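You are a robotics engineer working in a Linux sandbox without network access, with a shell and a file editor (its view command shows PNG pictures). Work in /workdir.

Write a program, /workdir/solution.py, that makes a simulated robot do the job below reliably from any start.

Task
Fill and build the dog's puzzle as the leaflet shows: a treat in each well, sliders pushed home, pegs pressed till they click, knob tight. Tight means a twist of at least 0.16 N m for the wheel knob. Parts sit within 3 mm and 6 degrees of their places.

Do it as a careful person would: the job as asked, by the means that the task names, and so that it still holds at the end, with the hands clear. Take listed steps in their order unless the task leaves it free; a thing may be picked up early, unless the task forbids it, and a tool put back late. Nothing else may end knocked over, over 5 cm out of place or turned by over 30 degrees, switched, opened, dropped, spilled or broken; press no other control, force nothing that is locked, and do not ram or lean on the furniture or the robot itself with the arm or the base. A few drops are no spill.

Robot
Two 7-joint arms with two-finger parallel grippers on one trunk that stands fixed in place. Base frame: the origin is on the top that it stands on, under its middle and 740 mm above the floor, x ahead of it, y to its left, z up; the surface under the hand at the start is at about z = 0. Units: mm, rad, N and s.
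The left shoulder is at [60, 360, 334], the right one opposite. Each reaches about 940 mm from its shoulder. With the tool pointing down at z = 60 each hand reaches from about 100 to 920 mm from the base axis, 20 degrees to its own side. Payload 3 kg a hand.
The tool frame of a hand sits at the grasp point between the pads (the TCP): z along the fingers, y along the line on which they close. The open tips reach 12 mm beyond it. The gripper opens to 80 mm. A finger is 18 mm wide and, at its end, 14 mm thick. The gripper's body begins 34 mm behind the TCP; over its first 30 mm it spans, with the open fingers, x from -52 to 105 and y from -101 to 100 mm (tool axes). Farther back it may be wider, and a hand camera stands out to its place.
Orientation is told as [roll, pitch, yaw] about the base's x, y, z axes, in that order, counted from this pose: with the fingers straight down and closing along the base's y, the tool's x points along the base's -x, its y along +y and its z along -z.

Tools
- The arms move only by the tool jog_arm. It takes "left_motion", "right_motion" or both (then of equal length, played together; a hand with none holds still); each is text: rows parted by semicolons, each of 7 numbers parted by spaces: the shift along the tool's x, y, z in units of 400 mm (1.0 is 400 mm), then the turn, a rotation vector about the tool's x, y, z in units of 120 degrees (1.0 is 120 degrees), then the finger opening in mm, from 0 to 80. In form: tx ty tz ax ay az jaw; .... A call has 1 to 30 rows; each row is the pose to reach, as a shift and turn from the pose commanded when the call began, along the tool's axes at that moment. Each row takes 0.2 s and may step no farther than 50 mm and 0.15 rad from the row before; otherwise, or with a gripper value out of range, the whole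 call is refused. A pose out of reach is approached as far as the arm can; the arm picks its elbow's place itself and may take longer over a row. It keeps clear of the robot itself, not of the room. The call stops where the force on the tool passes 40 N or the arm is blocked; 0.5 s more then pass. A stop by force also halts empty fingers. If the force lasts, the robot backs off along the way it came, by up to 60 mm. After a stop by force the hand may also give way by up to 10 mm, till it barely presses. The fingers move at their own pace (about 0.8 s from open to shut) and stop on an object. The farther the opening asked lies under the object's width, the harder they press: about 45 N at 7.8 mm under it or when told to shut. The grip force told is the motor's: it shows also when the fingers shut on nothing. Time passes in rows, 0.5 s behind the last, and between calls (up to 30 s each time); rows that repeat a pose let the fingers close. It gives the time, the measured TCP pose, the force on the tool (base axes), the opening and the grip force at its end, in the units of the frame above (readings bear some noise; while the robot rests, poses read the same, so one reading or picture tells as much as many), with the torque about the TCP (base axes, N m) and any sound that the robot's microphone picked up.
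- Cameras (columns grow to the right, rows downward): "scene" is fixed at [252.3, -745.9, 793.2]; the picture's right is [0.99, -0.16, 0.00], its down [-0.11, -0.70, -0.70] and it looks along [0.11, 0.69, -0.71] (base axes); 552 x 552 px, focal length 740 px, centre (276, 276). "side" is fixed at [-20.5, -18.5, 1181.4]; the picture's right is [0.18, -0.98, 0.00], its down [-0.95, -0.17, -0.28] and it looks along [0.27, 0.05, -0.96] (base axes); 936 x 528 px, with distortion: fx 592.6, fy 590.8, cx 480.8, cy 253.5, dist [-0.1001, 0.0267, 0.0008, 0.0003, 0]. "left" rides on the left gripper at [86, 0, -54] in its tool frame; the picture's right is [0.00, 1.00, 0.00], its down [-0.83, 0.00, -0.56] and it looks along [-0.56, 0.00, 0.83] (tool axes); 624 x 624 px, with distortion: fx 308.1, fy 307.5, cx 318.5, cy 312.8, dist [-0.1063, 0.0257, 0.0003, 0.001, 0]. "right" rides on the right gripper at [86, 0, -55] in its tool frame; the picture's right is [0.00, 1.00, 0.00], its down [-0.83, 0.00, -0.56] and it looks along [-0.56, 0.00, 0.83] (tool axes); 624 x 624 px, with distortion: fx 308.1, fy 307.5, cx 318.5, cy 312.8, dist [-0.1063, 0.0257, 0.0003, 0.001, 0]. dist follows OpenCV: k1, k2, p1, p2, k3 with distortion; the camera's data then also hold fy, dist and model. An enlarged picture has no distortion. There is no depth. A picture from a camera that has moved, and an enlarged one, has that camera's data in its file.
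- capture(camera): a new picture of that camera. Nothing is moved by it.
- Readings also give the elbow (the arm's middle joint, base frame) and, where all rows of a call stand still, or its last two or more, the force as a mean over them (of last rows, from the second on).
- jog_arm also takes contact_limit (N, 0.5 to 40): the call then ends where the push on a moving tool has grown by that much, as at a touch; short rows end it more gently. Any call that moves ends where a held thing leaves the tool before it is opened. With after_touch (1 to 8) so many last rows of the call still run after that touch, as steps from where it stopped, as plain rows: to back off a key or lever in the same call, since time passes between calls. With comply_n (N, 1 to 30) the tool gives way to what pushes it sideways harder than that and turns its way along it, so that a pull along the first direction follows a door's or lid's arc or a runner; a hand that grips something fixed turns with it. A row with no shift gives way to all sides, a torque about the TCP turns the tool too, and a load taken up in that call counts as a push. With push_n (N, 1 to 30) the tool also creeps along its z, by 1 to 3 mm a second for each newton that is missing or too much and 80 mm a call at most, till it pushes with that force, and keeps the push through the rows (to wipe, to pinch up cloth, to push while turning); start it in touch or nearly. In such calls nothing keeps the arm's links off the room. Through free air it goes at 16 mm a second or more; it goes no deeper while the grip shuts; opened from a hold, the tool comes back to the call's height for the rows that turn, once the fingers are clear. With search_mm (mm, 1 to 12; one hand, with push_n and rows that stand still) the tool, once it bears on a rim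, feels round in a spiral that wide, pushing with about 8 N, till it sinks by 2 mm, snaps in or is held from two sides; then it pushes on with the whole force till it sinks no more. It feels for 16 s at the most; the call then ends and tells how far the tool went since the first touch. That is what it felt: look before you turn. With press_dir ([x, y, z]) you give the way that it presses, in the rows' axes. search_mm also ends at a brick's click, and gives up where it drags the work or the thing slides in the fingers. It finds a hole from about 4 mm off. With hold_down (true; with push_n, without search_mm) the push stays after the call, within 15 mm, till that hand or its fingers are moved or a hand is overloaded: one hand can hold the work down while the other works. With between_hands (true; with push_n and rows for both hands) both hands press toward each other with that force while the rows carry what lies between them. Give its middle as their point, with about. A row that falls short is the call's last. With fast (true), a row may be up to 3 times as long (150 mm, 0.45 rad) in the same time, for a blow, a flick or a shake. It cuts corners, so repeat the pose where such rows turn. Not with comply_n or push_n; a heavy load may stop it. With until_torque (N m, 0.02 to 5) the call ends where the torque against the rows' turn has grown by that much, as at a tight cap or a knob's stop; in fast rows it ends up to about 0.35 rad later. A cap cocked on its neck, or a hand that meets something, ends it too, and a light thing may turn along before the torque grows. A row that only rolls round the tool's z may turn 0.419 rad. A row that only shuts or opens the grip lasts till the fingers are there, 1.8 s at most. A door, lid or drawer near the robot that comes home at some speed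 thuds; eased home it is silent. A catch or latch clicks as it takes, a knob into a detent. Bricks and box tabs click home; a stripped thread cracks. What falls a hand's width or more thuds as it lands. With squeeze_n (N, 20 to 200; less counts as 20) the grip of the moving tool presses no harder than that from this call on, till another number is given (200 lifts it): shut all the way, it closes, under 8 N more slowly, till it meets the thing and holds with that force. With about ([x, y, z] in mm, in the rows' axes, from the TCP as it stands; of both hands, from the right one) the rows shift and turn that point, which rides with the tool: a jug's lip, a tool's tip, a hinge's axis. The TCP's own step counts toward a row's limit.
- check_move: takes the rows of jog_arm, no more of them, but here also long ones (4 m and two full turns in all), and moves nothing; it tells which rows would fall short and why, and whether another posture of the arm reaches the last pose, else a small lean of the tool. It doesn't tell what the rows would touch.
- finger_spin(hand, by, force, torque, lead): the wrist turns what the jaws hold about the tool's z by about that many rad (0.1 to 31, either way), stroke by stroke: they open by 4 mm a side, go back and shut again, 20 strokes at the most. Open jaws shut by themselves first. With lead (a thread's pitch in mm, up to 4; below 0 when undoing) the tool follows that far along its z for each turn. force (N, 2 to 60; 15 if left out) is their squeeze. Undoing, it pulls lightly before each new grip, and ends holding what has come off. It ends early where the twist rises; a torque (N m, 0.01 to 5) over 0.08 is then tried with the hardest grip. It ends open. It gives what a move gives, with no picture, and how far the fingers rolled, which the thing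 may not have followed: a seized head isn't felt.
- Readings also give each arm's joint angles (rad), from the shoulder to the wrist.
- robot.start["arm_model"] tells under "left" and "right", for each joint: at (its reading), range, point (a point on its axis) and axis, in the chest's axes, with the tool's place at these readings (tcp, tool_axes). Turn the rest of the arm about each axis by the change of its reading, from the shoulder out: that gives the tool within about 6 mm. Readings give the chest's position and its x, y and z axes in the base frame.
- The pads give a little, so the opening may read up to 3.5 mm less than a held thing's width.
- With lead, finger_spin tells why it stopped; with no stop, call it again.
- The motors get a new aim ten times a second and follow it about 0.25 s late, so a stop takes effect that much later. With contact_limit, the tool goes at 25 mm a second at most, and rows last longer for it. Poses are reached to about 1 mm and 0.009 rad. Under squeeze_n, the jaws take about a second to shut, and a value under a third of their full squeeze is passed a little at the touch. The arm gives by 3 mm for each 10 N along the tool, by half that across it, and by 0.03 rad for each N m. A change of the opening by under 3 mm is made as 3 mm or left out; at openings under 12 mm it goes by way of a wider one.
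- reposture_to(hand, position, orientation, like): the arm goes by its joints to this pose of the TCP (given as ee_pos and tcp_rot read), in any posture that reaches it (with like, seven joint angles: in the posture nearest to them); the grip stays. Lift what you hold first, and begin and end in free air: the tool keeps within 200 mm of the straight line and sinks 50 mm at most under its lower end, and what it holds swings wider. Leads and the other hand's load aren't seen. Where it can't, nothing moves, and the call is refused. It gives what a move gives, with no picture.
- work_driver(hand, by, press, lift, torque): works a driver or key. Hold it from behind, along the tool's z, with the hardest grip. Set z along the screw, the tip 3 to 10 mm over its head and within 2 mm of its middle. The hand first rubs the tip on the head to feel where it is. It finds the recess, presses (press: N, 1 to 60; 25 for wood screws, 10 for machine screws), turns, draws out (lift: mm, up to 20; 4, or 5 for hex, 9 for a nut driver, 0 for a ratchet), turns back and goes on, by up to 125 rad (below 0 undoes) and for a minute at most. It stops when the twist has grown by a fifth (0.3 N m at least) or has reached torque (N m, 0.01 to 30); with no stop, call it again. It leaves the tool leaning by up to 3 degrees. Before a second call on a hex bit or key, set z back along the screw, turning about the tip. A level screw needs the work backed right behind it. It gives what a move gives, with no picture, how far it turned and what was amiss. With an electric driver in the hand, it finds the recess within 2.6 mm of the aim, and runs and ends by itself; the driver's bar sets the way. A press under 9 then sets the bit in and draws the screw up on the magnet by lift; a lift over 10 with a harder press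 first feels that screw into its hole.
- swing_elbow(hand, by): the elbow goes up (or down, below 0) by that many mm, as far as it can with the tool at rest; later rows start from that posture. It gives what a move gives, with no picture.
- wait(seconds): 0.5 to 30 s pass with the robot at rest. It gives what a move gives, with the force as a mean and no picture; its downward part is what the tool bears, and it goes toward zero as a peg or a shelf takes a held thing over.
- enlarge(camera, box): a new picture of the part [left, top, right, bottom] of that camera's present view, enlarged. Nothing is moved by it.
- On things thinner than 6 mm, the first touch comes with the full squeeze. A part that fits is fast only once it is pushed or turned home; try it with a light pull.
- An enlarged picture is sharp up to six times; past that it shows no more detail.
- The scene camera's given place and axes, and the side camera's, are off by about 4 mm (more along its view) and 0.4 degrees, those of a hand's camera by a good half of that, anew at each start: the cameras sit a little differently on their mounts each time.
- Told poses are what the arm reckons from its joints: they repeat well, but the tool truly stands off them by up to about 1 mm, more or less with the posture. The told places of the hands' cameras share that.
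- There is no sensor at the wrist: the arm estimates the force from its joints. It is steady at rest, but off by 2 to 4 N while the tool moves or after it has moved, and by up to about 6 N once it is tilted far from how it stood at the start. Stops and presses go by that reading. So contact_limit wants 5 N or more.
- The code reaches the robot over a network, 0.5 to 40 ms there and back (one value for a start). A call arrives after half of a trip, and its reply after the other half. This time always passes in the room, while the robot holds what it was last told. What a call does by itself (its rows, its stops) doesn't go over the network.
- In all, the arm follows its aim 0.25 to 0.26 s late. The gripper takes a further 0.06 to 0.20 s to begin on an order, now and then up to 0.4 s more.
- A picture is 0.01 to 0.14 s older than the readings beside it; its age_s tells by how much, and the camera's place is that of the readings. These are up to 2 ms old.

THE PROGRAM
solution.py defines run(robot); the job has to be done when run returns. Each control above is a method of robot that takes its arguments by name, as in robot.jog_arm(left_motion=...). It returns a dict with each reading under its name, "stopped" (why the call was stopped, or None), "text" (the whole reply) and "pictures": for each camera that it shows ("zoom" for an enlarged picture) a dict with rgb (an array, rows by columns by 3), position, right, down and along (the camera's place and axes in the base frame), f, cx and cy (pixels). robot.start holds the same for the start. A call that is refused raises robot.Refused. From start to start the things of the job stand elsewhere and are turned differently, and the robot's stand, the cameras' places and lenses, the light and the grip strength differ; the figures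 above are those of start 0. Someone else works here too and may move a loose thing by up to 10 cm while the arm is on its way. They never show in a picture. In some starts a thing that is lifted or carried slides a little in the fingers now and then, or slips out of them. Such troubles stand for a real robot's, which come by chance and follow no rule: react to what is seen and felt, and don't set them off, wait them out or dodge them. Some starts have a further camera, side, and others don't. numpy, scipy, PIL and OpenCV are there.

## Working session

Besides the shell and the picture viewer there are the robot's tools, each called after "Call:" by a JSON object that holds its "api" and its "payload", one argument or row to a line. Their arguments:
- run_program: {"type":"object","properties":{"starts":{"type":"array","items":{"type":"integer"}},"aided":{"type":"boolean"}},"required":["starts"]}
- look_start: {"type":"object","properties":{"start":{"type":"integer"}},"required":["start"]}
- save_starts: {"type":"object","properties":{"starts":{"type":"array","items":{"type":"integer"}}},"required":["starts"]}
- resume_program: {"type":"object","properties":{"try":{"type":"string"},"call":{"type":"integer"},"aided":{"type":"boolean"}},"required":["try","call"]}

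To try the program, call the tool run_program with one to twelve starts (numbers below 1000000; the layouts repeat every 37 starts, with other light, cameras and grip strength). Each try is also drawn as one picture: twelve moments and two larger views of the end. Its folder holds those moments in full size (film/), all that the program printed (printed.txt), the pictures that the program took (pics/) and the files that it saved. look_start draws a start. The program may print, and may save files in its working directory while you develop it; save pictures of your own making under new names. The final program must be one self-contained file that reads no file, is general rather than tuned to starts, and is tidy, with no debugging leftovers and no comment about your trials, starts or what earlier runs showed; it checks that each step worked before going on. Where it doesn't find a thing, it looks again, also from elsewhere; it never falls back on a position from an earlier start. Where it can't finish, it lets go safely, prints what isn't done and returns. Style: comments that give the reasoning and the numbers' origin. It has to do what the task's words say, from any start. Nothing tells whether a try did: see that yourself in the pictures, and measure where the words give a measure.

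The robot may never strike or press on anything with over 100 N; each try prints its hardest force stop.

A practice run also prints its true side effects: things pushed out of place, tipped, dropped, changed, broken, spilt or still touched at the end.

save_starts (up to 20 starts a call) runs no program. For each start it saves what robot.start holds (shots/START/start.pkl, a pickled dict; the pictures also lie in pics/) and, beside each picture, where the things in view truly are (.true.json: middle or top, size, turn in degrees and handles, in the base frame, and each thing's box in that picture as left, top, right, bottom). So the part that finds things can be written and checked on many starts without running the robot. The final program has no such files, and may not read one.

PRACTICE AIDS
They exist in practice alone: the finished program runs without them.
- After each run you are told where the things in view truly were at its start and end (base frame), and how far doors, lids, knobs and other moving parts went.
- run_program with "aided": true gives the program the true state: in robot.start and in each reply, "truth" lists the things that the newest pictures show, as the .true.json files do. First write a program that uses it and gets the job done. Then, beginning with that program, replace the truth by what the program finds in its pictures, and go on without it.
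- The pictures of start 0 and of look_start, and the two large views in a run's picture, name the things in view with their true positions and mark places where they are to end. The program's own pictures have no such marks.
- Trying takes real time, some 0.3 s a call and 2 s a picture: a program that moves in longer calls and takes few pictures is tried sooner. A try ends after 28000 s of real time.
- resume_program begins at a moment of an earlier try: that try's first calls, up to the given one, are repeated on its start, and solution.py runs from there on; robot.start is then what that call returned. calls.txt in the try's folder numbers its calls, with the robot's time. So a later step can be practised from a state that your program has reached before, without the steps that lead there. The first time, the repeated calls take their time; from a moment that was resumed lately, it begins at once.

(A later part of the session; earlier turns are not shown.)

```bash
cd /workdir; cat src/e_colour.py src/f_find.py src/g_scene.py
```

```text
# ---------------------------------------------------------------------------------------------
# Colours
# ---------------------------------------------------------------------------------------------

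# Each material from light to shade: log brightness, red less green, blue less green, all
# counted from the table's wood, which takes out a camera's exposure and colour cast.
MATERIALS = {
    "wood": [(0.35, -0.11, 0.08), (-0.2, 0.04, -0.04), (-1.4, 0.14, -0.03)],
    "treat": [(0.0, 0.17, -0.03), (-0.9, 0.38, -0.16), (-1.5, 0.55, 0.12)],
    "rack": [(-0.45, 0.15, 0.08), (-1.4, 0.27, 0.05)],
    "orange": [(0.15, 0.2, -0.2), (-0.6, 0.55, -0.6), (-1.5, 0.9, -0.3)],
    "red": [(-0.3, 0.7, 0.3), (-1.5, 1.35, 0.2)],
    "yellow": [(0.4, -0.16, -0.5), (-0.3, 0.02, -1.05), (-1.1, 0.2, -0.9)],
    "blue": [(-0.2, -0.5, 0.85), (-0.9, -0.7, 1.0), (-1.5, -0.45, 0.8)],
    "purple": [(-0.1, 0.05, 0.85), (-0.6, 0.28, 1.2), (-1.3, 0.4, 1.1)],
    "teal": [(0.1, -0.6, 0.38), (-0.4, -1.2, 0.38), (-1.4, -1.1, 0.38), (-2.0, -0.6, 0.38)],
    "black": [(-0.9, -0.18, 0.35), (-2.4, -0.22, 0.37)],
    "pale": [(0.75, -0.26, 0.39), (-0.4, -0.18, 0.32), (0.4, -0.2, 0.26), (-0.2, -0.13, 0.17)],
}
TONE_STEP = np.array([0.1, 0.02, 0.03])  # about the scatter of one material's tones
TONE_LOW, TONE_HIGH = np.array([-3.0, -1.5, -1.4]), np.array([1.0, 1.6, 1.5])


def material_table():
    """The nearest material (from 1 up) for each cell of tones."""
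    seeds = np.zeros(((TONE_HIGH - TONE_LOW) / TONE_STEP + 1).astype(int), np.uint8)
    for number, path in enumerate(MATERIALS.values(), 1):
        for a, b in zip(path, path[1:]):
            cells = np.rint((np.linspace(a, b, 50) - TONE_LOW) / TONE_STEP).astype(int)
            seeds[tuple(cells.T)] = number
    nearest = ndimage.distance_transform_edt(seeds == 0, return_distances=False,
                                             return_indices=True)
    return seeds[tuple(nearest)]


MATERIAL_TABLE = material_table()


def wood_tone(view):
    """The median tone of the table top, or None where too little of it shows."""
    pixels = np.mgrid[0:view.free.shape[1]:6, 0:view.free.shape[0]:6].reshape(2, -1).T
    tones = view.tones[pixels[:, 1], pixels[:, 0]] / [1, 2, 1]
    x, y, _ = view.on_level(pixels, 0).T
    wood = ((0 < x) & (x < 750) & (abs(y) < 600) & (view.free[pixels[:, 1], pixels[:, 0]] > 0)
            & (abs(tones[:, 1] - 0.28) < 0.18) & (tones[:, 2] < -0.25))  # as any camera shows it
    return np.median(tones[wood], axis=0) if wood.mean() > 0.15 else None


def label_materials(view, wood):
    """Each pixel's material; 0 where the hand is in the way."""
    tones = np.clip(view.tones / [1, 2, 1] - wood, TONE_LOW, TONE_HIGH - TONE_STEP)
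    cells = np.rint((tones - TONE_LOW) / TONE_STEP).astype(np.int16)
    return MATERIAL_TABLE[cells[..., 0], cells[..., 1], cells[..., 2]] * view.free


def made_of(labels, *names):
    numbers = [list(MATERIALS).index(name) + 1 for name in names]
    return np.isin(labels, numbers).astype(np.uint8)


# ---------------------------------------------------------------------------------------------
# Finding a part in a picture
# ---------------------------------------------------------------------------------------------

@dataclass(eq=False)
class Kind:
    """A sort of loose part."""
    name: str
    count: int
    shape: Shape
    materials: tuple  # its own, then those that it may pass for where it shines or is shaded
    grip: float  # the height above its foot at which the pads are to bear
    widths: tuple  # there, along its own x, and along y too if it is not round
    tilts: tuple = ()  # the turns (degrees, about its own x and y) at which it can also lie
    period: float = 0.0  # the turn about its axis after which it looks the same; 0 for any

    @property
    def lying(self):
        """The tilt at which it lies on its side, if it is round and can."""
        tilts = [x for x, _ in self.tilts if 90 <= x < 180 and not self.period]
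        return math.radians(tilts[0]) if tilts else None

    def rests(self):
        """The axes of all the ways it may lie, in steps that the edge fit can bridge."""
        upright = np.arange(0, self.period - 0.01, math.radians(15)) if self.period else [0]
        found = [turn_z(yaw) for yaw in upright]
        for tilt in self.tilts:
            yaws = np.arange(0, 6.2, math.radians(15)) if tilt[0] < 180 else [0]
            found += [turn_z(yaw) @ turn(np.radians([*tilt, 0])) for yaw in yaws]
        return found

    def resting(self, place, axes, floor):
        """The pose over this place with the lowest point on the floor."""
        depth = -(self.shape.hull @ axes[2]).min()
        return Pose(np.array([place[0], place[1], floor + depth]), axes)


# A treat may also lean on an edge. A fallen cone or slider lies on its rim and its head, which
# gives the odd angles.
KINDS = {kind.name: kind for kind in [
    Kind("wheel", 1, WHEEL, ("pale",), 14.5, (29.8,), (), 2 * math.pi),
    Kind("slider", 2, SLIDER, ("orange", "treat"), 16.5, (14, 25.6), ((115, 0), (0, 124)),
         math.pi),
    Kind("red cone", 1, CONE, ("red", "orange", "treat"), 30, (21.8,), ((106, 0),)),
    Kind("yellow cone", 1, CONE, ("yellow",), 30, (21.8,), ((106, 0),)),
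    Kind("blue cone", 1, CONE, ("blue",), 30, (21.8,), ((106, 0),)),
    Kind("knob", 1, KNOB, ("purple",), 11, (33.6,), ((90, 0), (180, 0))),
    Kind("treat", 8, TREAT, ("treat", "orange", "red"), 11, (22,), ((35, 0), (90, 0), (180, 0))),
    Kind("peg", 2, PEG, ("pale",), 23, (18,), ((90, 0), (180, 0))),
    Kind("collar", 1, COLLAR, ("black",), 8.5, (24,), ((90, 0),)),
]}


@dataclass(eq=False)
class Thing:
    kind: Kind
    pose: Pose

    def bodies(self):
        """Its convex pieces."""
        return [self.pose.to_base(piece) for piece in self.kind.shape.slices]

    @property
    def foot(self):
        return self.pose.to_base(self.kind.shape.hull)[:, 2].min()

    def outline(self, view):
        mask = np.zeros_like(view.free)
        for body in self.bodies():
            view.cover(mask, body)
        if self.kind.shape.window is not None:
            view.cover(mask, self.pose.to_base(self.kind.shape.window), 0)
        return mask & view.free


def centroid(mask):
    moments = cv2.moments(mask, True)
    return np.array([moments["m10"], moments["m01"]]) / max(moments["m00"], 1)


def patch_near(view, kind, guess):
    """The pixels of a kind's colours round the guess, following their middle a little way."""
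    scale, centre = view.scale(guess), view.project(guess)
    size = np.ones((max(1, round(scale)),) * 2, np.uint8)
    mask = cv2.morphologyEx(made_of(view.labels, *kind.materials), cv2.MORPH_OPEN, size)
    reach = np.linalg.norm(kind.shape.hull, axis=1).max() + 2
    for slack in (6, 3, 1):
        disc = np.zeros_like(mask)
        cv2.circle(disc, [int(value) for value in centre], int((reach + slack) * scale), 1, -1)
        patch = mask & disc
        centre = centroid(patch) if patch.any() else centre
    return patch


def overlap(outline, patch):
    return cv2.countNonZero(outline & patch) / max(cv2.countNonZero(outline | patch), 1)


def refine(view, thing, floors):
    """Fits a thing's edges and sets it on the nearest of the floors. Gives the edge score."""
    kind, pose = thing.kind, thing.pose
    sight = unit(pose.middle - view.camera.middle)
    across = unit(np.cross(UP, pose.axes[:, 2]) + 1e-6 * X_AXIS)
    flat = abs(pose.axes[2, 2]) > 0.999
    turns = swings(0.2 * UP) if kind.period or not flat else []
    if kind.name == "treat":
        turns = swings(0.25 * across, 0.25 * np.cross(pose.axes[:, 2], across))
    level_shifts = shifts(2 * X_AXIS, 2 * Y_AXIS)
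    thing.pose, _ = fit([view], kind.shape, pose, level_shifts + shifts(5 * sight) + turns,
                        (4.0, 2.0))
    if kind.name == "treat" and abs(thing.pose.axes[2, 2]) > math.cos(0.2):
        thing.pose.axes, turns = pose.axes if flat else np.eye(3), []
    # Only its size tells how far off it is, to 1 % or so: only from close by does that
    # outweigh the likeliest floor.
    doubt = 0.025 * np.linalg.norm(pose.middle - view.camera.middle)
    floor = min(floors, key=lambda height: abs(height - thing.foot) + doubt * (height != floors[0]))
    thing.pose.middle = thing.pose.middle + sight * (floor - thing.foot) / sight[2]
    thing.pose, score = fit([view], kind.shape, thing.pose, level_shifts + turns, ())
    return score


def locate(view, kind, guess, floors, least, known=None):
    """The thing of this kind near the guess in an enlarged view, or None.

    Each way it may lie is laid over the patch of its colour, and those that match best have
    their edges fitted. A pose that is known from an earlier look is tried first. The product of
    edge score and overlap has to reach the least that is asked.
    """
    patch = patch_near(view, kind, guess)
    if not patch.any():
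        return None
    centre, trials = centroid(patch), []
    for axes in ([known.axes] if known else []) + kind.rests():
        thing = Thing(kind, kind.resting(guess, axes, floors[0]))
        for _ in range(2):
            seen, wanted = view.on_level([centroid(thing.outline(view)), centre],
                                         thing.pose.middle[2])
            thing.pose.middle = thing.pose.middle + np.clip(wanted - seen, -25, 25)
        trials.append((overlap(thing.outline(view), patch), thing))
    first = [trials.pop(0)] if known or not kind.period else []
    best, best_score = None, 0.0
    for rank, (_, thing) in enumerate(first + sorted(trials, key=lambda trial: -trial[0])[:16]):
        edges = refine(view, thing, floors)
        thing.edges, thing.cover = edges, overlap(thing.outline(view), patch)
        score = edges * thing.cover
        if score > best_score + 0.01:
            best, best_score = thing, score
        if best_score > 0.62 or (rank > 6 and kind.name != "treat"):
            break
    return best if best_score > least else None


# ---------------------------------------------------------------------------------------------
# The table, seen from above
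# ---------------------------------------------------------------------------------------------

CELL = 3.0
CORNER = np.array([-90.0, -930.0])  # the maps cover all that the arms can reach
MAP = np.stack(np.broadcast_arrays(np.arange(CORNER[0], 930, CELL)[:, None],
                                   np.arange(CORNER[1], 930, CELL), 0.0), -1)


def from_above(view, height, hidden=()):
    """A view's materials on the map, as if all lay at this height; 0 where it doesn't see."""
    labels = view.labels.copy()
    for body in hidden:
        view.cover(labels, body, 0)
    points = MAP + height * UP
    labels = cv2.remap(labels, view.project(points).astype(np.float32), None, cv2.INTER_NEAREST)
    away = points - view.camera.middle
    return labels * (np.hypot(away[..., 0], away[..., 1]) < -2 * away[..., 2])  # up to 63 degrees


def stencil(half_x, half_y=None, yaw=0.0):
    """A filter for a disc or an oblong: the mean inside, less that in a 12 mm rim round it."""
    count = math.ceil((math.hypot(half_x, half_y or 0) + 15) / CELL)
    x, y = np.mgrid[-count:count + 1, -count:count + 1] * CELL
    if half_y is None:
        outside = np.hypot(x, y) - half_x
    else:
        c, s = math.cos(yaw), math.sin(yaw)
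        outside = np.maximum(abs(c * x + s * y) - half_x, abs(c * y - s * x) - half_y)
    inner, rim = outside <= 0, (outside > 3) & (outside <= 15)
    return (inner / inner.sum() - rim / rim.sum()).astype(np.float32)


def best_oblong(image, half_x, half_y, yaws):
    """The score, place and yaw of the oblong that stands out most in a map."""
    best = (-1.0, None, None)
    for yaw in yaws:
        scores = cv2.filter2D(image.astype(np.float32), -1, stencil(half_x, half_y, yaw),
                              borderType=cv2.BORDER_CONSTANT)
        cell = np.unravel_index(scores.argmax(), scores.shape)
        if scores[cell] > best[0]:
            best = (scores[cell], MAP[cell], yaw)
    return best


def merged(views, height, materials, hidden=()):
    """On the map, 1 where the views see these materials and -1 where any of them sees wood.

    Wood wins, since a tall thing hides a different stretch of it from each viewpoint.
    """
    maps = np.array([from_above(view, height, hidden) for view in views])
    return np.where(made_of(maps, "wood").any(0), -1, made_of(maps, *materials).any(0))


def drum(x, y, radius, top):
    return np.vstack([circle(x, y, z, radius)[0] for z in (0, top)])


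TALL = 250.0  # whatever reaches this height counts as endless
# The robot's own parts that stand on the table: the mast's foot, plate and pole, and each
# arm's column with its base plate.
ROBOT_BODIES = [drum(0, 0, 54, 60), box((-115, 76), (-30, 30), (0, 110)),
                box((-90, 22), (-24, 24), (0, TALL)),
                *(drum(60, y, 84, TALL) for y in (-360, 360)),
                *(box((-90, 60), (y - 105, y + 105), (0, 110)) for y in (-360, 360))]


def board_bodies():
    bodies = [BOARD.hull, drum(*POST, 4.5, POST_TOP)]
    for x in CHANNELS:
        bodies.append(box((x - 26, x + 26), (84, 89), (0, 40.6)))
        for side in (-1, 1):
            bodies += [box((x + side * 20.6, x + side * 26), (-91, 5), (0, 37.5)),
                       box((x + side * 15.3, x + side * 26), (4, 89), (0, 40.6))]
    return bodies


BOARD_BODIES = board_bodies()


class Scene:
    """What is known of the things on the table."""

    def __init__(self):
        self.table = None  # on the map
        self.board = None  # a Pose with its origin on the table top
        self.pad = self.rack = None
        self.leaflet = []
        self.loose = []
        self.placed = {}  # the name of a place -> the Thing there, in the board's frame

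    def placed_things(self):
        return [Thing(thing.kind, thing.pose.carried_by(self.board))
                for thing in self.placed.values()]

    def board_bodies(self):
        return [self.board.to_base(body) for body in BOARD_BODIES] + [
            body for thing in self.placed_things() for body in thing.bodies()]

    def bodies(self, without=None):
        flats = [pose.to_base(box(*zip(shape.hull.min(0), shape.hull.max(0))))
                 for pose, shape in ((self.pad, PAD), (self.rack, RACK)) if pose]
        return ROBOT_BODIES + self.leaflet + flats + self.board_bodies() + [
            body for thing in self.loose if thing is not without for body in thing.bodies()]

    def missing(self, kind):
        known = self.loose + list(self.placed.values())
        return kind.count - sum(thing.kind is kind for thing in known)

    def twin(self, thing):
        """Whether a thing that is already known takes up the same room."""
        return any(np.linalg.norm(other.pose.middle - thing.pose.middle) < 12
                   for other in self.loose + self.placed_things() if other.kind is thing.kind)

    def floors(self, place):
        """The heights that a thing may rest on here, the likeliest first."""
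        def over(pose, shape):
            return pose and (abs(pose.to_own(place)[:2]) < shape.hull.max(0)[:2]).all()

        if over(self.board, BOARD):
            return [BOARD_TOP, BOARD_TOP + 6]  # the wheel and the rails are about 6 mm high
        if over(self.rack, RACK):
            return [RACK.height, 8.7, 0.0]
        # The pad and the collar, on which a treat may sit, are both about 8.7 mm thick.
        return [8.7, 0.0] if over(self.pad, PAD) else [0.0, 8.7]

    def find_table(self, views):
        """The table is the convex hull of the largest stretch of wood."""
        wood = (merged(views, 0, ()) < 0).astype(np.uint8)
        wood = cv2.morphologyEx(wood, cv2.MORPH_OPEN, np.ones((15, 15), np.uint8))
        stretches = cv2.findContours(wood, cv2.RETR_EXTERNAL, cv2.CHAIN_APPROX_SIMPLE)[0]
        large = [stretch for stretch in stretches if cv2.contourArea(stretch) * CELL ** 2 > 4e4]
        if not large:
            raise Trouble("the table is not seen")
        self.table = cv2.fillConvexPoly(np.zeros_like(wood), cv2.convexHull(np.vstack(large)), 1)

    def fit_board(self, views, board, covers=()):
        """The board's pose and score, fitted with all that stands on it masked out."""
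        covers = [*covers, *(board.to_base(body) for thing in self.placed.values()
                             for body in thing.bodies() if thing.kind.name != "treat")]
        return fit_board(views, board, covers)

    def find_board(self, views, covers=()):
        """Looks for the board anywhere; its wells and rails tell which way round it lies."""
        teal = merged(views, BOARD_TOP, ("teal",), covers) * self.table
        strength, place, yaw = best_oblong(teal, 155, 105, np.radians(np.arange(0, 180, 5)))
        board, score = max((self.fit_board(views, Pose(place, turn_z(yaw + flip)), covers)
                            for flip in (0, math.pi)), key=lambda fitted: fitted[1])
        if strength < 0.6 or score < 0.3:
            raise Trouble("the board is not seen")
        self.board = board

    def find_leaflet(self, views):
        """The leaflet is a card of 420 by 297 mm that leans back at 55 degrees."""
        card = merged(views, 0, ("pale", "teal"), ROBOT_BODIES + self.board_bodies())
        strength, place, yaw = best_oblong(card * self.table, 60, 210,
                                           np.radians(np.arange(-30, 31, 3)))
        foot = Pose(place - 60 * level(yaw), turn_z(yaw))
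        self.leaflet = [foot.to_base(box((x - 8, 190), (-220, 220), (0, (x + 10) * 1.43)))
                        for x in range(0, 170, 10)] if strength > 0.8 else []

    def find_flat(self, views, shape, material):
        hidden = ROBOT_BODIES + self.leaflet + self.board_bodies()
        image = merged(views, shape.height, (material,), hidden) * self.table
        strength, place, yaw = best_oblong(image, *shape.hull.max(0)[:2],
                                           np.radians(np.arange(0, 180, 6)))
        start = Pose(place + shape.height / 2 * UP, turn_z(yaw))
        return fit(views, shape, start, LEVEL_FREEDOM, (8, 3))[0] if strength > 1.0 else None

    def find_fixtures(self, views):
        """The leaflet, the pad and the pegs' rack take no part, but are in the hands' way."""
        self.find_leaflet(views)
        self.pad = self.find_flat(views, PAD, "pale") or self.pad
        self.rack = self.find_flat(views, RACK, "rack") or self.rack

    def sightings(self, view, kind, on_board):
        """Places where a view shows a patch like this kind's, the clearest first."""
        known = self.loose + [t for t in self.placed_things() if t.kind.name != "wheel"]
        hidden = ROBOT_BODIES + self.leaflet + [body for t in known for body in t.bodies()]
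        if not on_board:
            hidden += self.board_bodies()
        if self.pad and "pale" in kind.materials:
            hidden.append(self.pad.to_base(PAD.hull))
        height = kind.shape.height / 2
        materials = kind.materials if kind.name == "slider" else kind.materials[:1]  # it shines
        image = made_of(from_above(view, height, hidden), *materials)
        scores = cv2.filter2D(image.astype(np.float32), -1, stencil(kind.shape.radius))
        scores *= cv2.erode(self.table, np.ones((9, 9), np.uint8))
        places = []
        while scores.max() > (0.2 if kind.name == "collar" else 0.35):  # the collar is a ring
            row, column = np.unravel_index(scores.argmax(), scores.shape)
            cv2.circle(scores, (int(column), int(row)), int(1.6 * kind.shape.radius / CELL), 0, -1)
            pixel = view.project(MAP[row, column] + height * UP)
            places.append(view.on_level(pixel, height + self.floors(MAP[row, column])[0])[0])
        return places

    def forget_gone(self, view):
        """Drops the things in whose place the view shows the bare table or pad."""
        for thing in list(self.loose):
            if view.shows(thing.pose.to_base(thing.kind.shape.hull[::8])).mean() > 0.9:
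                labels = view.labels[thing.outline(view) > 0]
                bare = ("wood",) if "pale" in thing.kind.materials else ("wood", "pale")
                own = made_of(labels, *thing.kind.materials)
                if len(labels) > 50 and made_of(labels, *bare).mean() > 0.7 and own.mean() < 0.1:
                    self.loose.remove(thing)
```

```bash
cd /workdir; cat src/h_plan.py
```

```text
# ---------------------------------------------------------------------------------------------
# The hand, and choosing how it takes and puts a thing
# ---------------------------------------------------------------------------------------------

def spread(low, high):
    """Values 6 mm apart at most, so that not even the post slips between a hand's points."""
    return np.linspace(low, high, math.ceil((high - low) / 6) + 1)


# Points on the gripper (tool axes), from its stated span and the heights at which it meets the
# table when leaning: palm, flanks, the box on its back, the camera with its stem, the wrist.
HAND_BODY = np.vstack([
    box(spread(-22, 22), spread(-101, 101), (-34,)),
    box((-28, 28), spread(-101, 101), (-48,)),
    box((-32, 32), spread(-101, 101)[::2], (-64, -100)),
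    box(spread(-52, -32), spread(-50, 50), (-48,)),
    box((-52,), spread(-50, 50)[::2], (-64, -100)),
    box(spread(34, 70), (-9, 0, 9), (-68,)),
    *(box((x,), spread(-21, 21), (z,)) for x, z in
      ((73, -68), (79, -64), (85, -60), (91, -56), (98, -52), (105, -62), (112, -75))),
    *(circle(0, 0, z, radius)[0] for z, radius in ((-130, 55), (-180, 62), (-240, 62))),
])


def finger_points(width, opening):
    """Points all over where the fingers pass between this width and this opening."""
    ys = spread(width / 2, opening / 2 + 14)
    side = np.vstack([box(spread(-9, 9), ys, (12,)), box((-9, 9), ys, (6, 0, -9)),
                      *(box(spread(-11, 11), ys + out, (z,)) for z, out in ((-16, 7), (-25, 12)))])
    return np.vstack([side, side * [1, -1, 1]])


class Hand(Arm):
    """An arm with its camera and what it holds."""

    def __init__(self, link, name):
        super().__init__(link, name)
        self.side = np.sign(self.chain.shoulder[1])
        self.mount = np.zeros(6)
        self.wood = np.array([4.8, 0.27, -0.43])  # the middle of what cameras show, till measured
        self.load = None  # a Thing in the tool's frame
        self.width = 0.0  # of the load, where it is gripped
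        self.parked = False

    @property
    def tool(self):
        return Pose(self.position, self.axes)

    @property
    def carried(self):
        return Thing(self.load.kind, self.load.pose.carried_by(self.tool))

    def covers(self):
        return self.carried.bodies() if self.load else []

    def developed(self, picture, measure_wood=False):
        view = View(picture, self.tool, self.gap, self.mount)
        wood = wood_tone(view) if measure_wood else None
        self.wood = self.wood if wood is None else wood
        view.labels = label_materials(view, self.wood)
        return view

    def look(self, measure_wood=False):
        reply = self.link.call("capture", camera=self.name)
        return self.developed(reply["pictures"][self.name], measure_wood)

    def zoom(self, view, point, shape):
        """An enlarged picture round a point of a view just taken, with room for a shape."""
        size = min(view.free.shape)
        reach = np.linalg.norm(shape.hull, axis=1).max() + 18
        half = int(np.clip(reach * view.scale(point), size / 12, size / 2))  # sharp up to 6 times
        u, v = np.clip(view.project(point), half, size - half).astype(int).tolist()
        reply = self.link.call("enlarge", camera=self.name,
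                               box=[u - half, v - half, u + half, v + half])
        return self.developed(reply["pictures"]["zoom"])


MARGINS = (2, 4, 8, 15)  # sideways room round the hand; things are located to about 1 mm
MARGIN_COSTS = np.array([1.5, 0.6, 0.2, 0.0])[:, None]


class Relief:
    """The height of whatever stands at each millimetre of the table, widened by each margin."""

    def __init__(self, bodies):
        heights = np.zeros([int(count * CELL) for count in MAP.shape[:2]], np.uint8)
        for body in sorted(bodies, key=lambda body: body[:, 2].max()):
            outline = cv2.convexHull(np.rint(body[:, 1::-1] - CORNER[::-1]).astype(np.int32))
            cv2.fillConvexPoly(heights, outline, min(math.ceil(body[:, 2].max() - 0.1), 255))
        self.maps = []
        for growth in np.diff([0, *MARGINS]):
            disc = cv2.getStructuringElement(cv2.MORPH_ELLIPSE, (2 * int(growth) + 1,) * 2)
            heights = cv2.dilate(heights, disc)
            self.maps.append(heights)

    def lowest(self, positions, axes, points):
        """For each margin and tool pose, the TCP height at which these points would touch."""
        offsets = np.einsum("nij,mj->inm", axes, points, optimize=True)
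        rows, columns = (np.clip(offsets[k] + positions[:, k, None] - CORNER[k] + 0.5, 0, size - 1)
                         .astype(np.int32) for k, size in enumerate(self.maps[0].shape))
        return np.array([(heights[rows, columns] - offsets[2]).max(1) for heights in self.maps])


@dataclass
class Stance:
    """A hand's pose at the work. It gets there straight down from a height, with a first look."""
    hand: Hand
    tool: Pose
    hover: float
    width: float
    roll: float  # the last joint's angle
    cost: float

    @property
    def above(self):
        return Pose(np.array([*self.tool.middle[:2], self.hover]), self.tool.axes)

    @property
    def effort(self):
        """A small charge for the time to get there, which also keeps a plan from wavering."""
        turned = abs(self.roll - self.hand.read("joint angles")[6])
        return 0.5 if self.hand.parked else 0.1 * turned + 0.15 * (not self.is_near())

    def is_near(self):
        """Whether the hand is above it already, within 15 mm and 0.15 rad."""
        return (apart(self.hand.position, self.tool.middle) < 15
                and abs(self.hand.position[2] - self.hover) < 30
                and np.linalg.norm(rotvec_of(self.hand.axes.T @ self.tool.axes)) < 0.15)


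@dataclass
class Goal:
    """Where a thing is to be let go."""
    foot: np.ndarray
    yaw: float = None  # None for any
    tilt: float = 0.0
    heading: float = None  # of the axis of a thing that lies; None for any
    slack: float = 0.5  # how much higher it may be let go
    slop: float = 0.0  # how far askew (rad) it may be let go
    leans: tuple = (-0.9, 1.1)


@dataclass
class Plan:
    """How a thing is taken, for its goal or for a stopover."""
    cost: float
    grip: Stance
    stop: Goal = None
    square: bool = True  # whether the pads meet it squarely, at a width that is known


APPROACH, RELEASE = 10.0, 7.0  # how much wider than the thing the fingers stand open
YAWS = np.radians(np.arange(0, 360, 15))
# Past these leans the camera or the box on the gripper's back would touch the table first.
GRIP_LEANS = np.radians([0, 15, 30, 42, 50, 55, -15, -28])


class Planner:
    """Weighs the ways to move one thing: with room, little lean and joints off their limits."""

    def __init__(self, scene, hands, refused, thing=None):
        self.scene, self.hands, self.refused = scene, hands, refused
        self.relief = Relief(scene.bodies(without=thing))

    def stances(self, hand, positions, axes, width, opening, slack, load=None):
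        """Stances for the tool poses that work, each raised by up to its slack; else None."""
        positions, axes = np.array(positions, float), np.array(axes)
        lowest = np.maximum(
            self.relief.lowest(positions, axes, finger_points(width, opening)) + 1.4,
            self.relief.lowest(positions, axes, HAND_BODY) + 2 + np.array(MARGINS)[:, None] / 4)
        rises = np.maximum(0, lowest - positions[:, 2])
        costs = np.where(rises <= slack, MARGIN_COSTS + 0.1 * rises, np.inf)
        positions[:, 2] += np.take_along_axis(rises, costs.argmin(0)[None], 0)[0]
        # From 60 mm up the work lies in the middle of the picture, clear of the fingers.
        hovers = np.maximum(positions[:, 2] + 60, np.minimum(lowest[2], 120) + 15)
        if load:
            hanging = self.relief.lowest(positions, axes, np.vstack(load.bodies())[::4])
            hovers = np.maximum(hovers, hanging[-1] + 15)
        found = [None] * len(positions)
        chosen = np.flatnonzero(np.isfinite(costs.min(0)))
        if len(chosen):
            above = np.column_stack([positions[chosen, :2], hovers[chosen]])
            joints, margins = hand.chain.solve(np.vstack([positions[chosen], above]),
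                                               np.tile(axes[chosen], (2, 1, 1)))
            for k, roll, margin in zip(chosen, joints[:, 6], margins.reshape(2, -1).min(0)):
                tool = Pose(positions[k], axes[k])
                if margin > 0.06 and not self.was_refused(hand, tool):
                    cost = (costs[:, k].min() + abs(yaw_and_lean(axes[k])[1])
                            + 4 * max(0, 0.3 - margin))
                    found[k] = Stance(hand, tool, hovers[k], width, roll, cost)
        return found

    def was_refused(self, hand, tool):
        return any(old.hand is hand and apart(old.tool.middle, tool.middle) < 25
                   and np.trace(old.tool.axes.T @ tool.axes) > 2.9 for old in self.refused)

    def grips(self, thing):
        """All ways to grip a thing square to its axis, the best first."""
        kind, pose = thing.kind, thing.pose
        axis, height = pose.axes[:, 2], kind.grip
        if len(kind.widths) > 1:
            lines = [([heading(line)], width) for line, width in zip(pose.axes.T, kind.widths)
                     if abs(line[2]) < 0.1]
        else:
            upright = abs(axis[2]) > 0.99
            lines = [(YAWS[:12] if upright else [heading(np.cross(UP, axis))], kind.widths[0])]
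        if axis[2] < -0.9:  # on its head
            axis, height = -axis, min(height, 14)
        contact = pose.middle + (height - kind.shape.height / 2) * axis
        found = []
        for headings, width in lines:
            axes = np.array([attitude(line + quarter, lean) for line in headings
                             for quarter in (-math.pi / 2, math.pi / 2) for lean in GRIP_LEANS])
            # The pads bear 6 mm from their tips. Where a corner would reach farther towards
            # the thing's foot, onto a disc or a shoulder, the grip moves up by as much.
            reach = -6 * axes[:, :, 2] @ axis + 9 * abs(axes[:, :, 0] @ axis)
            positions = contact - 6 * axes[:, :, 2] + np.maximum(0, reach - 6)[:, None] * axis
            tips = positions[:, 2] + 12 * axes[:, 2, 2] - 9 * abs(axes[:, 2, 0])
            slack = np.maximum(0, contact[2] - 3 - tips)
            for hand in self.hands:
                found += filter(None, self.stances(hand, positions, axes, width, width + APPROACH,
                                                   slack))
        for stance in found:
            stance.cost += stance.effort
        return sorted(found, key=lambda stance: stance.cost)

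    def puts(self, hand, load, width, goal):
        """All ways to let go of a load at the goal. The hand's lean sets the load's tilt."""
        axis = load.pose.axes[:, 2]
        slant = math.atan2(-axis[0], -axis[2])  # from upright, with the fingers straight down
        found = []
        for tilt in {goal.tilt, -goal.tilt}:
            wanted = wrap(tilt - slant)
            lean = np.clip(wanted, *goal.leans)
            if abs(wanted - lean) > goal.slop:
                continue
            yaws = YAWS
            if goal.yaw is not None:
                own = heading(attitude(0, lean) @ load.pose.axes[:, 0])
                yaws = goal.yaw - own + np.arange(0, 6.2, load.kind.period)
            elif goal.heading is not None:
                yaws = [goal.heading - heading(attitude(0, lean) @ axis)]
            axes = [attitude(yaw, lean) for yaw in yaws]
            positions = [load.kind.resting(goal.foot, tool @ load.pose.axes, goal.foot[2]).middle
                         - tool @ load.pose.middle for tool in axes]
            for stance in filter(None, self.stances(hand, positions, axes, width, width + RELEASE,
                                                    goal.slack, load)):
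                stance.cost += 3 * abs(wanted - lean)
                found.append(stance)
        return found

    def pairs(self, thing, grips, goal, every=False):
        """Grips and puts that go together, as (cost, grip, put, load), the best first."""
        found, known, bound = [], {}, math.inf
        for grip in grips:
            if grip.cost > bound and not every:
                break
            load = Thing(thing.kind, thing.pose.seen_from(grip.tool))
            key = (grip.hand.name, *load.pose.middle.round(), *load.pose.axes[:, 2].round(2),
                   *(load.pose.axes[:, 0].round(2) if thing.kind.period else ()))
            if key not in known:
                known[key] = self.puts(grip.hand, load, grip.width, goal)
            for put in known[key]:
                found.append((grip.cost + put.cost + 0.05 * abs(put.roll - grip.roll), grip, put,
                              load))
                bound = min(bound, found[-1][0])
        return sorted(found, key=lambda pair: pair[0])

    def spots(self, kind, near):
        """Free places on the table to put a thing down between two grips, the best first."""
        free = (self.relief.maps[0][::int(CELL), ::int(CELL)] == 0) & (self.scene.table > 0)
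        room = cv2.distanceTransform(free.astype(np.uint8), cv2.DIST_L2, 5) * CELL
        room -= kind.shape.radius
        costs = np.linalg.norm(MAP - near * [1, 1, 0], axis=2) - 5 * np.minimum(room, 80)
        for hand in self.hands:  # both hands should reach it, fingers down
            radius = np.linalg.norm((MAP - hand.chain.shoulder)[..., :2], axis=2)
            costs += 3 * np.maximum(0, abs(radius - 550) - 190)
        costs[(room < 25) | (MAP[..., 0] < 150)] = np.inf
        for _ in range(12):
            if np.isinf(costs.min()):
                return
            place = MAP[np.unravel_index(costs.argmin(), costs.shape)]
            yield place
            costs[np.linalg.norm(MAP - place, axis=2) < 70] = np.inf

    def stopovers(self, kind, tilt, near):
        """Goals on the table: upright, where the kind stands safely, or lying if it lies now."""
        for place in self.spots(kind, near):
            if kind.name != "peg":
                # A treat tips back onto its foot from 53 degrees, a cone from 40.
                slop = {TREAT: 0.6, CONE: 0.4}.get(kind.shape, 0.1)
                yield Goal(place + 0.5 * UP, slack=3, slop=slop, leans=(-0.5, 0.9))
            if kind.name == "peg" or (tilt > 1.3 and kind.lying):
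                yield Goal(place + 0.5 * UP, tilt=kind.lying, slack=3, slop=0.1, leans=(-0.5, 0.95))

    def plan(self, thing, goal, direct_only=False):
        """The best plan to bring a thing to the goal, or None.

        Where no grip serves both ends, the thing is first put down where one does, turned as
        needed and within reach of the other hand.
        """
        grips = self.grips(thing)
        direct = self.pairs(thing, grips, goal)
        best = Plan(*direct[0][:2]) if direct else None
        if direct_only or not grips or (best and best.cost < 3.5):
            return best
        kind, nearer, tried = thing.kind, None, 0
        for stop in self.stopovers(kind, thing.pose.tilt, (thing.pose.middle + goal.foot) / 2):
            headings = set()
            for cost, grip, put, load in self.pairs(thing, grips, stop, every=stop.tilt > 0):
                axes = put.tool.axes @ load.pose.axes
                direction = round(heading(axes[:, 2]) / 0.26) if stop.tilt else 0
                if direction in headings or (best and cost + 1.5 > best.cost):
                    continue
                headings.add(direction)
                axes = axes if stop.tilt else turn_z(heading(axes[:, 0]))
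                onward = self.plan(Thing(kind, kind.resting(stop.foot, axes, 0)), goal, True)
                aimed = replace(stop, heading=heading(axes[:, 2])) if stop.tilt else stop
                if onward and (not best or cost + onward.cost + 1.5 < best.cost):
                    best = Plan(cost + onward.cost + 1.5, grip, aimed)
                elif not nearer and stop.tilt < thing.pose.tilt - 0.5:
                    nearer = Plan(cost, grip, aimed)  # a thing on its head takes two stopovers
            tried += bool(best)
            if tried >= 2:
                break
        return best or nearer

    def rescue(self, thing):
        """The plan to pinch a hemmed-in thing any way round and set it down in the open."""
        middle = np.array([*thing.pose.middle[:2], thing.foot + 15])  # tips 3 mm off the floor
        low = np.vstack([body[body[:, 2] < middle[2] + 10] for body in thing.bodies()]) - middle
        grips = []
        for yaw in YAWS + heading(thing.pose.axes[:, 2]):
            along, across = (low @ turn_z(yaw)).T[:2]
            # The pinch is safest where the two pads first touch at points that face each other.
            one, other = (along[abs(across - end) < 0.7] for end in (across.min(), across.max()))
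            skew = max(0, one.min() - other.max(), other.min() - one.max())
            # The pads are 18 mm wide, so they still hold when set 5 mm to one side.
            offsets = box((0, -5, 5), ((across.min() + across.max()) / 2,), (0,))
            for hand in self.hands:
                found = self.stances(hand, middle + offsets @ turn_z(-yaw), [attitude(yaw)] * 3,
                                     np.ptp(across), np.ptp(across) + APPROACH, 1.0)
                grips += [replace(stance, cost=stance.cost + stance.effort + skew / 8 + 0.3 * off)
                          for stance, off in zip(found, (0, 1, 1)) if stance]
        grips.sort(key=lambda stance: stance.cost)
        for place in self.spots(thing.kind, thing.pose.middle):
            stop = Goal(place + 0.5 * UP, slack=3, slop=math.pi, leans=(0, 0))
            for cost, grip, _, _ in self.pairs(thing, grips, stop):
                return Plan(cost, grip, stop, square=False)
        return None
```

```bash
cd /workdir; cat src/i_worker.py
```

```text
# ---------------------------------------------------------------------------------------------
# Looking round, travelling, taking and setting down
# ---------------------------------------------------------------------------------------------

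# TCP x, y (for the left hand), z and lean for looking over the table. A lean of 0.6 points the
# camera straight down. The first sees a whole half; the others see behind and between things.
LOOKOUTS = [(540, 370, 420, 0.45), (470, 600, 340, 0.5), (420, 0, 360, 0.35),
            (330, 620, 260, 0.75), (600, 150, 340, 0.3), (400, 60, 300, 0.75)]
SURE, LIKELY = 0.45, 0.3  # a part in plain view scores over 0.5, a look-alike up to 0.4
GUARD = 8.0  # N; the force reading is off by up to 4 N while the tool moves


class Worker:
    """Both hands, what they have seen, and the moves that every step is made of."""

    def __init__(self, robot):
        self.link = Link(robot)
        self.hands = [Hand(self.link, name) for name in ("left", "right")]
        self.scene = Scene()
        self.refused = []  # stances in which the robot would meet itself

    def planner(self, thing=None):
        return Planner(self.scene, self.hands, self.refused, thing)

    # Travelling

    def way(self, hand, goal, lowest):
        """The corners of the lowest way that clears everything, or else of the least bad."""
        if self.scene.board is None:
            return hand.corners(goal, lowest, 0)
        relief = Relief(self.scene.bodies())
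        points = [HAND_BODY, finger_points(0, max(hand.gap, 40))]
        points = np.vstack(points + ([np.vstack(hand.load.bodies())[::4]] if hand.load else []))
        best, least = None, math.inf
        for height, inset in [(0, 0), (90, 0), (130, 0), (180, 0), (130, 0.4), (260, 0), (260, 0.4),
                              (330, 0.8)]:
            corners = hand.corners(goal, max(height, lowest), inset)
            positions, axes = map(np.array, zip(*hand.route(corners, 0.15)))
            # Fast rows cut corners, so the way needs more headroom than its ends have.
            ends = np.minimum(*(np.linalg.norm(positions - end, axis=1)
                                for end in (hand.aim, goal.middle)))
            lack = relief.lowest(positions, axes, points)[1] + np.minimum(ends / 3, 15)
            fault = max(0, (lack - positions[:, 2]).max())
            fault += 30 * (hand.chain.solve(positions[::3], axes[::3])[1].min() < 0)
            if fault < least:
                best, least = corners, fault
            if not fault:
                break
        return best

    def travel(self, hand, goal, jaw=None, lowest=0, then=()):
        """Goes to a pose through free air, unless the robot can't, or can't go on from there."""
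        for other in self.hands:
            if other is not hand and not other.parked and self.scene.board:
                self.park(other)
        hand.raise_elbow()
        jaw = hand.jaw if jaw is None else jaw
        for twisted in (abs(hand.read("joint angles")[2]) > 0.7, False):
            poses = [(*pose, jaw) for pose in hand.route(self.way(hand, goal, lowest), 0.7)]
            if not hand.falls_short(poses + [(pose.middle, pose.axes, jaw) for pose in then]):
                break
            if not twisted:
                return False
            self.rise(hand, 200)
            hand.untwist()
        hand.parked = False
        reply = hand.play(poses, fast=True)
        self.check_grip(hand)
        if reply["stopped"]:
            raise Trouble(f"the {hand.name} hand was stopped on its way: {reply['stopped']}")
        return True

    def approach(self, stance, jaw=None):
        """Goes to the height above a stance; a stance that the robot refuses isn't tried again."""
        arrived = self.travel(stance.hand, stance.above, jaw, then=[stance.tool])
        if not arrived:
            self.refused.append(stance)
        return arrived

    def park(self, hand):
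        """Out to its own side and above the leaflet, clear of the other arm."""
        goal = Pose(*hand.pose_at((420, 0.9 * hand.side, 350, 0, 0)))
        poses = hand.route(self.way(hand, goal, 200), 0.9)
        hand.play([(*pose, hand.jaw) for pose in poses], fast=True)
        hand.parked = np.linalg.norm(hand.position - goal.middle) < 100

    def rise(self, hand, height):
        if hand.aim[2] < height:
            hand.go([*hand.aim[:2], height], step=35)

    def lower(self, hand, tool, clear):
        """Comes straight down on a pose, feeling its way below the clear height.

        Gives how far above the pose the hand stays. Guarded rows run at 25 mm/s, so with the
        arm's lag and give a touch ends below 35 N.
        """
        poses = hand.straight([*tool.middle[:2], hand.aim[2]], tool.axes)
        clear = np.clip(clear, tool.middle[2] + 5, hand.aim[2])
        heights = np.linspace(hand.aim[2], clear, math.ceil((hand.aim[2] - clear) / 25) + 1)
        hand.play(poses + [(np.array([*tool.middle[:2], z]), tool.axes, hand.jaw)
                           for z in heights[1:]])
        self.check_grip(hand)
        hand.go(tool.middle, tool.axes, step=5, touching=True, contact_limit=GUARD)
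        self.check_grip(hand)
        return hand.position[2] - tool.middle[2]

    def check_grip(self, hand):
        if hand.load and hand.gap < 5:
            name, hand.load = hand.load.kind.name, None
            raise Trouble(f"the {name} slipped out of the fingers")

    # Looking

    def lookout(self, hand, number, shift=0.0):
        x, y, z, lean = LOOKOUTS[number]
        goal = Pose(np.array([x - shift, hand.side * y, z]), attitude(0, lean))
        return self.travel(hand, goal, None if hand.load else 80, lowest=min(z, 330))

    def viewpoint(self, point, hands=None):
        """Brings a hand's camera to look down on a point from close by."""
        axes = [attitude(yaw, lean) for yaw in YAWS for lean in (0, 0.3, 0.6)]
        planner = self.planner()
        stances = [stance for hand in hands or self.hands for stance in planner.stances(
            hand, [point + 25 * UP] * len(axes), axes, 0, 50, 80, hand.load) if stance]
        for stance in sorted(stances, key=lambda stance: stance.cost + stance.effort)[:5]:
            if self.travel(stance.hand, stance.above, None if stance.hand.load else 50):
                return stance.hand
        raise Trouble("no hand gets a close view")

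    def over_board(self, hand, roll=0.0):
        """200 mm above the board a camera sees all of it."""
        away = self.scene.board.middle - hand.chain.shoulder
        radius = np.clip(math.hypot(*away[:2]), 380, 720)
        for shy in (0, 30, 60):  # a radius nearer the middle of the reach, should the arm balk
            goal = hand.pose_at((radius + np.sign(550 - radius) * shy, heading(away), 200,
                                 hand.side * roll, 0))
            if self.travel(hand, Pose(*goal), None if hand.load else 80, lowest=200):
                break

    def calibrate(self, hand):
        views = []
        for roll in (1.2, -0.25, -1.7):  # the middle half of the wrist's turn
            self.over_board(hand, roll)
            views.append(hand.look())
        try:
            hand.mount, self.scene.board = calibrate(views, self.scene.board)
        except Trouble:
            self.scene.find_board(views[-1:])  # it may have been moved meanwhile
            raise
        return views

    def get_bearings(self, shift):
        """Finds the table, the board and the obstacles, and calibrates both cameras."""
        views = []
        for hand in self.hands:
            self.lookout(hand, 0, shift)
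        for hand in self.hands:
            views.append(hand.look(measure_wood=True))
        self.scene.find_table(views)
        self.scene.find_board(views)
        for hand, view in zip(self.hands, list(views)):
            views += self.calibrate(hand)
            view.seat(hand.mount)
        self.lookout(hand, 2, shift)
        views.append(hand.look())
        self.scene.find_table(views)
        self.scene.find_fixtures(views)
        self.take_stock(hand, views[-1])
        for hand in self.hands[::-1]:
            for number in (0, 1):
                if self.lookout(hand, number):
                    self.take_stock(hand, hand.look())

    def take_stock(self, hand, view, on_board=False, least=SURE):
        """Forgets what is gone from a view, and looks closely at what may be a missing part."""
        scene = self.scene
        scene.forget_gone(view)
        for kind in KINDS.values():
            held = sum(bool(other.load) and other.load.kind is kind for other in self.hands)
            if scene.missing(kind) > held:
                for place in scene.sightings(view, kind, on_board)[:scene.missing(kind) + 2]:
                    thing = locate(hand.zoom(view, place, kind.shape), kind, place,
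                                   scene.floors(place), least)
                    if thing and not scene.twin(thing):
                        scene.loose.append(thing)
                    if scene.missing(kind) <= held:
                        break

    def search(self, kind):
        """Looks from more and more places, and on the board too, till such a part shows."""
        hands = sorted(self.hands, key=lambda hand: hand.parked)
        for numbers, least in (((0, 2, 1), SURE), ((3, 4, 5), SURE), ((0, 2), LIKELY)):
            for hand in hands:
                for number in numbers:
                    if self.lookout(hand, number):
                        self.take_stock(hand, hand.look(), True, least)
                    if any(thing.kind is kind for thing in self.scene.loose):
                        return
            hands.reverse()

    def see_board(self, hand):
        """Measures the board with this hand's camera, which cancels most of the arm's error.

        Gives the view, or None if the hand had to go up to find the board again.
        """
        scene, view = self.scene, hand.look()
        board, score = scene.fit_board([view], scene.board, hand.covers())
        if score > 0.4:
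            scene.board = board
            return view
        self.over_board(hand)
        scene.find_board([hand.look()], hand.covers())
        return None

    def see_load(self, hand, view):
        """Measures how the load sits, as it can slide and turn. Tells whether it was seen."""
        thing = hand.carried
        shape, zoom = thing.kind.shape, hand.zoom(view, thing.pose.middle, thing.kind.shape)
        x, y, z = hand.axes.T
        sight = unit(thing.pose.middle - view.camera.middle)
        turns = swings(0.1 * y, *([0.06 * thing.pose.axes[:, 2]] if shape is WHEEL else []))
        across = shifts(2 * np.cross(y, sight), 0.4 * y)
        pose, score = fit([zoom], shape, thing.pose, across + turns, (3, 1.5))
        # The depth of a load shows only in its size, so it is measured only if it has slid.
        slid = np.linalg.norm(pose.middle - thing.pose.middle) > 1.5 or score < 0.5
        for slide, swing in [(0, 0), (5, 0), (0, 0.3), (0, -0.3)] if slid else []:
            start = thing.pose.moved(np.r_[-slide * UP, swing * y])
            trial = fit([zoom], shape, start, across + turns + shifts(3 * sight), (6, 2))
            pose, score = trial if trial[1] > score + 0.02 else (pose, score)
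        if score > 0.25:
            hand.load = Thing(thing.kind, pose.seen_from(hand.tool))
        return score > 0.25

    # Taking and setting down

    def see_again(self, hand, thing):
        view = hand.look()
        self.take_stock(hand, view)
        if thing in self.scene.loose:
            self.scene.loose.remove(thing)
            place = thing.pose.middle
            seen = locate(hand.zoom(view, place, thing.kind.shape), thing.kind, place,
                          self.scene.floors(place), LIKELY, thing.pose)
            if seen and not self.scene.twin(seen):
                thing.pose = seen.pose
                self.scene.loose.append(thing)
                return
        raise Trouble(f"the {thing.kind.name} is no longer where it was seen")

    def take(self, thing, goal):
        """Picks a thing up for a goal. Gives the hand, and the stopover if one is needed."""
        looker = None  # the hand that has just had a close look at the thing
        for _ in range(10):
            planner = self.planner(thing)
            plan = planner.plan(thing, goal) or planner.rescue(thing)
            if not plan:
                if looker:
                    break
                looker = self.viewpoint(thing.pose.middle)
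            elif plan.grip.hand is not looker or not plan.grip.is_near():
                if not self.approach(plan.grip, min(80, plan.grip.width + APPROACH)):
                    continue
                looker = plan.grip.hand
            else:
                self.grip(plan, thing)
                return looker, plan.stop
            self.see_again(looker, thing)
        raise Trouble(f"no hand can take the {thing.kind.name} where it lies")

    def grip(self, plan, thing):
        stance, hand, name = plan.grip, plan.grip.hand, thing.kind.name
        hand.jaw = min(80, stance.width + APPROACH)
        top = max(body[:, 2].max() for body in thing.bodies())
        self.scene.loose.remove(thing)
        if self.lower(hand, stance.tool, top + 20) > 2:
            raise Trouble(f"the fingers met something on their way down to the {name}")
        # A treat is food: it gets the lightest squeeze that there is.
        hand.go(jaw=0, touching=True, squeeze_n=20 if name == "treat" else 40)
        gap = hand.gap
        hand.width = max(gap, stance.width)
        # The pads give by up to 3.5 mm; any other opening means a miss or a wrong hold.
        if not (-4 < gap - stance.width < 1.5 if plan.square else gap > 10):
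            self.let_go(hand, stance.hover)
            raise Trouble(f"the fingers stopped at {gap:.0f} mm, not on the {name}")
        middle = hand.tool.to_own(thing.pose.middle) * [1, 0, 1]  # closing has centred it
        hand.load = Thing(thing.kind, Pose(middle, stance.tool.axes.T @ thing.pose.axes))
        self.rise(hand, stance.hover + 10)
        self.check_grip(hand)

    def bring(self, hand, goal_now, on_board):
        """Carries the load to above its goal and gives the stance to put it there.

        The stance is worked out anew after each look, till the hand is already above it.
        """
        seen = False
        for _ in range(10):
            puts = self.planner().puts(hand, hand.load, hand.width, goal_now())
            if not puts:
                break
            put = min(puts, key=lambda stance: stance.cost + stance.effort)
            if seen and put.is_near():
                return put
            if self.approach(put):
                view = self.see_board(hand) if on_board else hand.look()
                seen = view is not None
                if seen and not self.see_load(hand, view) and on_board:
                    break
        raise Misfit(f"the {hand.load.kind.name} can't be put in its place as it is held")

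    def let_go(self, hand, hover):
        hand.load = None
        hand.go(jaw=min(80, hand.width + RELEASE), touching=True)
        self.rise(hand, hover)

    def set_down(self, hand, stop=None):
        """Puts the load on the table, at a planned stopover or wherever there is room."""
        kind = hand.load.kind
        if stop is None:
            planner = self.planner()
            stop = next((goal for goal in planner.stopovers(kind, math.pi, hand.position)
                         if planner.puts(hand, hand.load, hand.width, goal)), None)
            if stop is None:
                raise Trouble(f"there is no place to set the {kind.name} down")
        put = self.bring(hand, lambda: stop, on_board=False)
        self.lower(hand, put.tool, put.tool.middle[2] + 15)
        pose = hand.carried.pose
        axes = pose.axes if stop.tilt else turn_z(pose.yaw if kind.period else 0)
        self.let_go(hand, put.hover)
        thing = Thing(kind, kind.resting(pose.middle, axes, 0))
        self.scene.loose.append(thing)
        self.see_again(hand, thing)
        return thing

    def recover(self):
        """After trouble, lifts the hand at work straight up out of harm's way."""
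        for hand in self.hands:
            hand.track()
            if hand.load and hand.gap < 5:
                hand.load = None
            self.rise(hand, 120)
```

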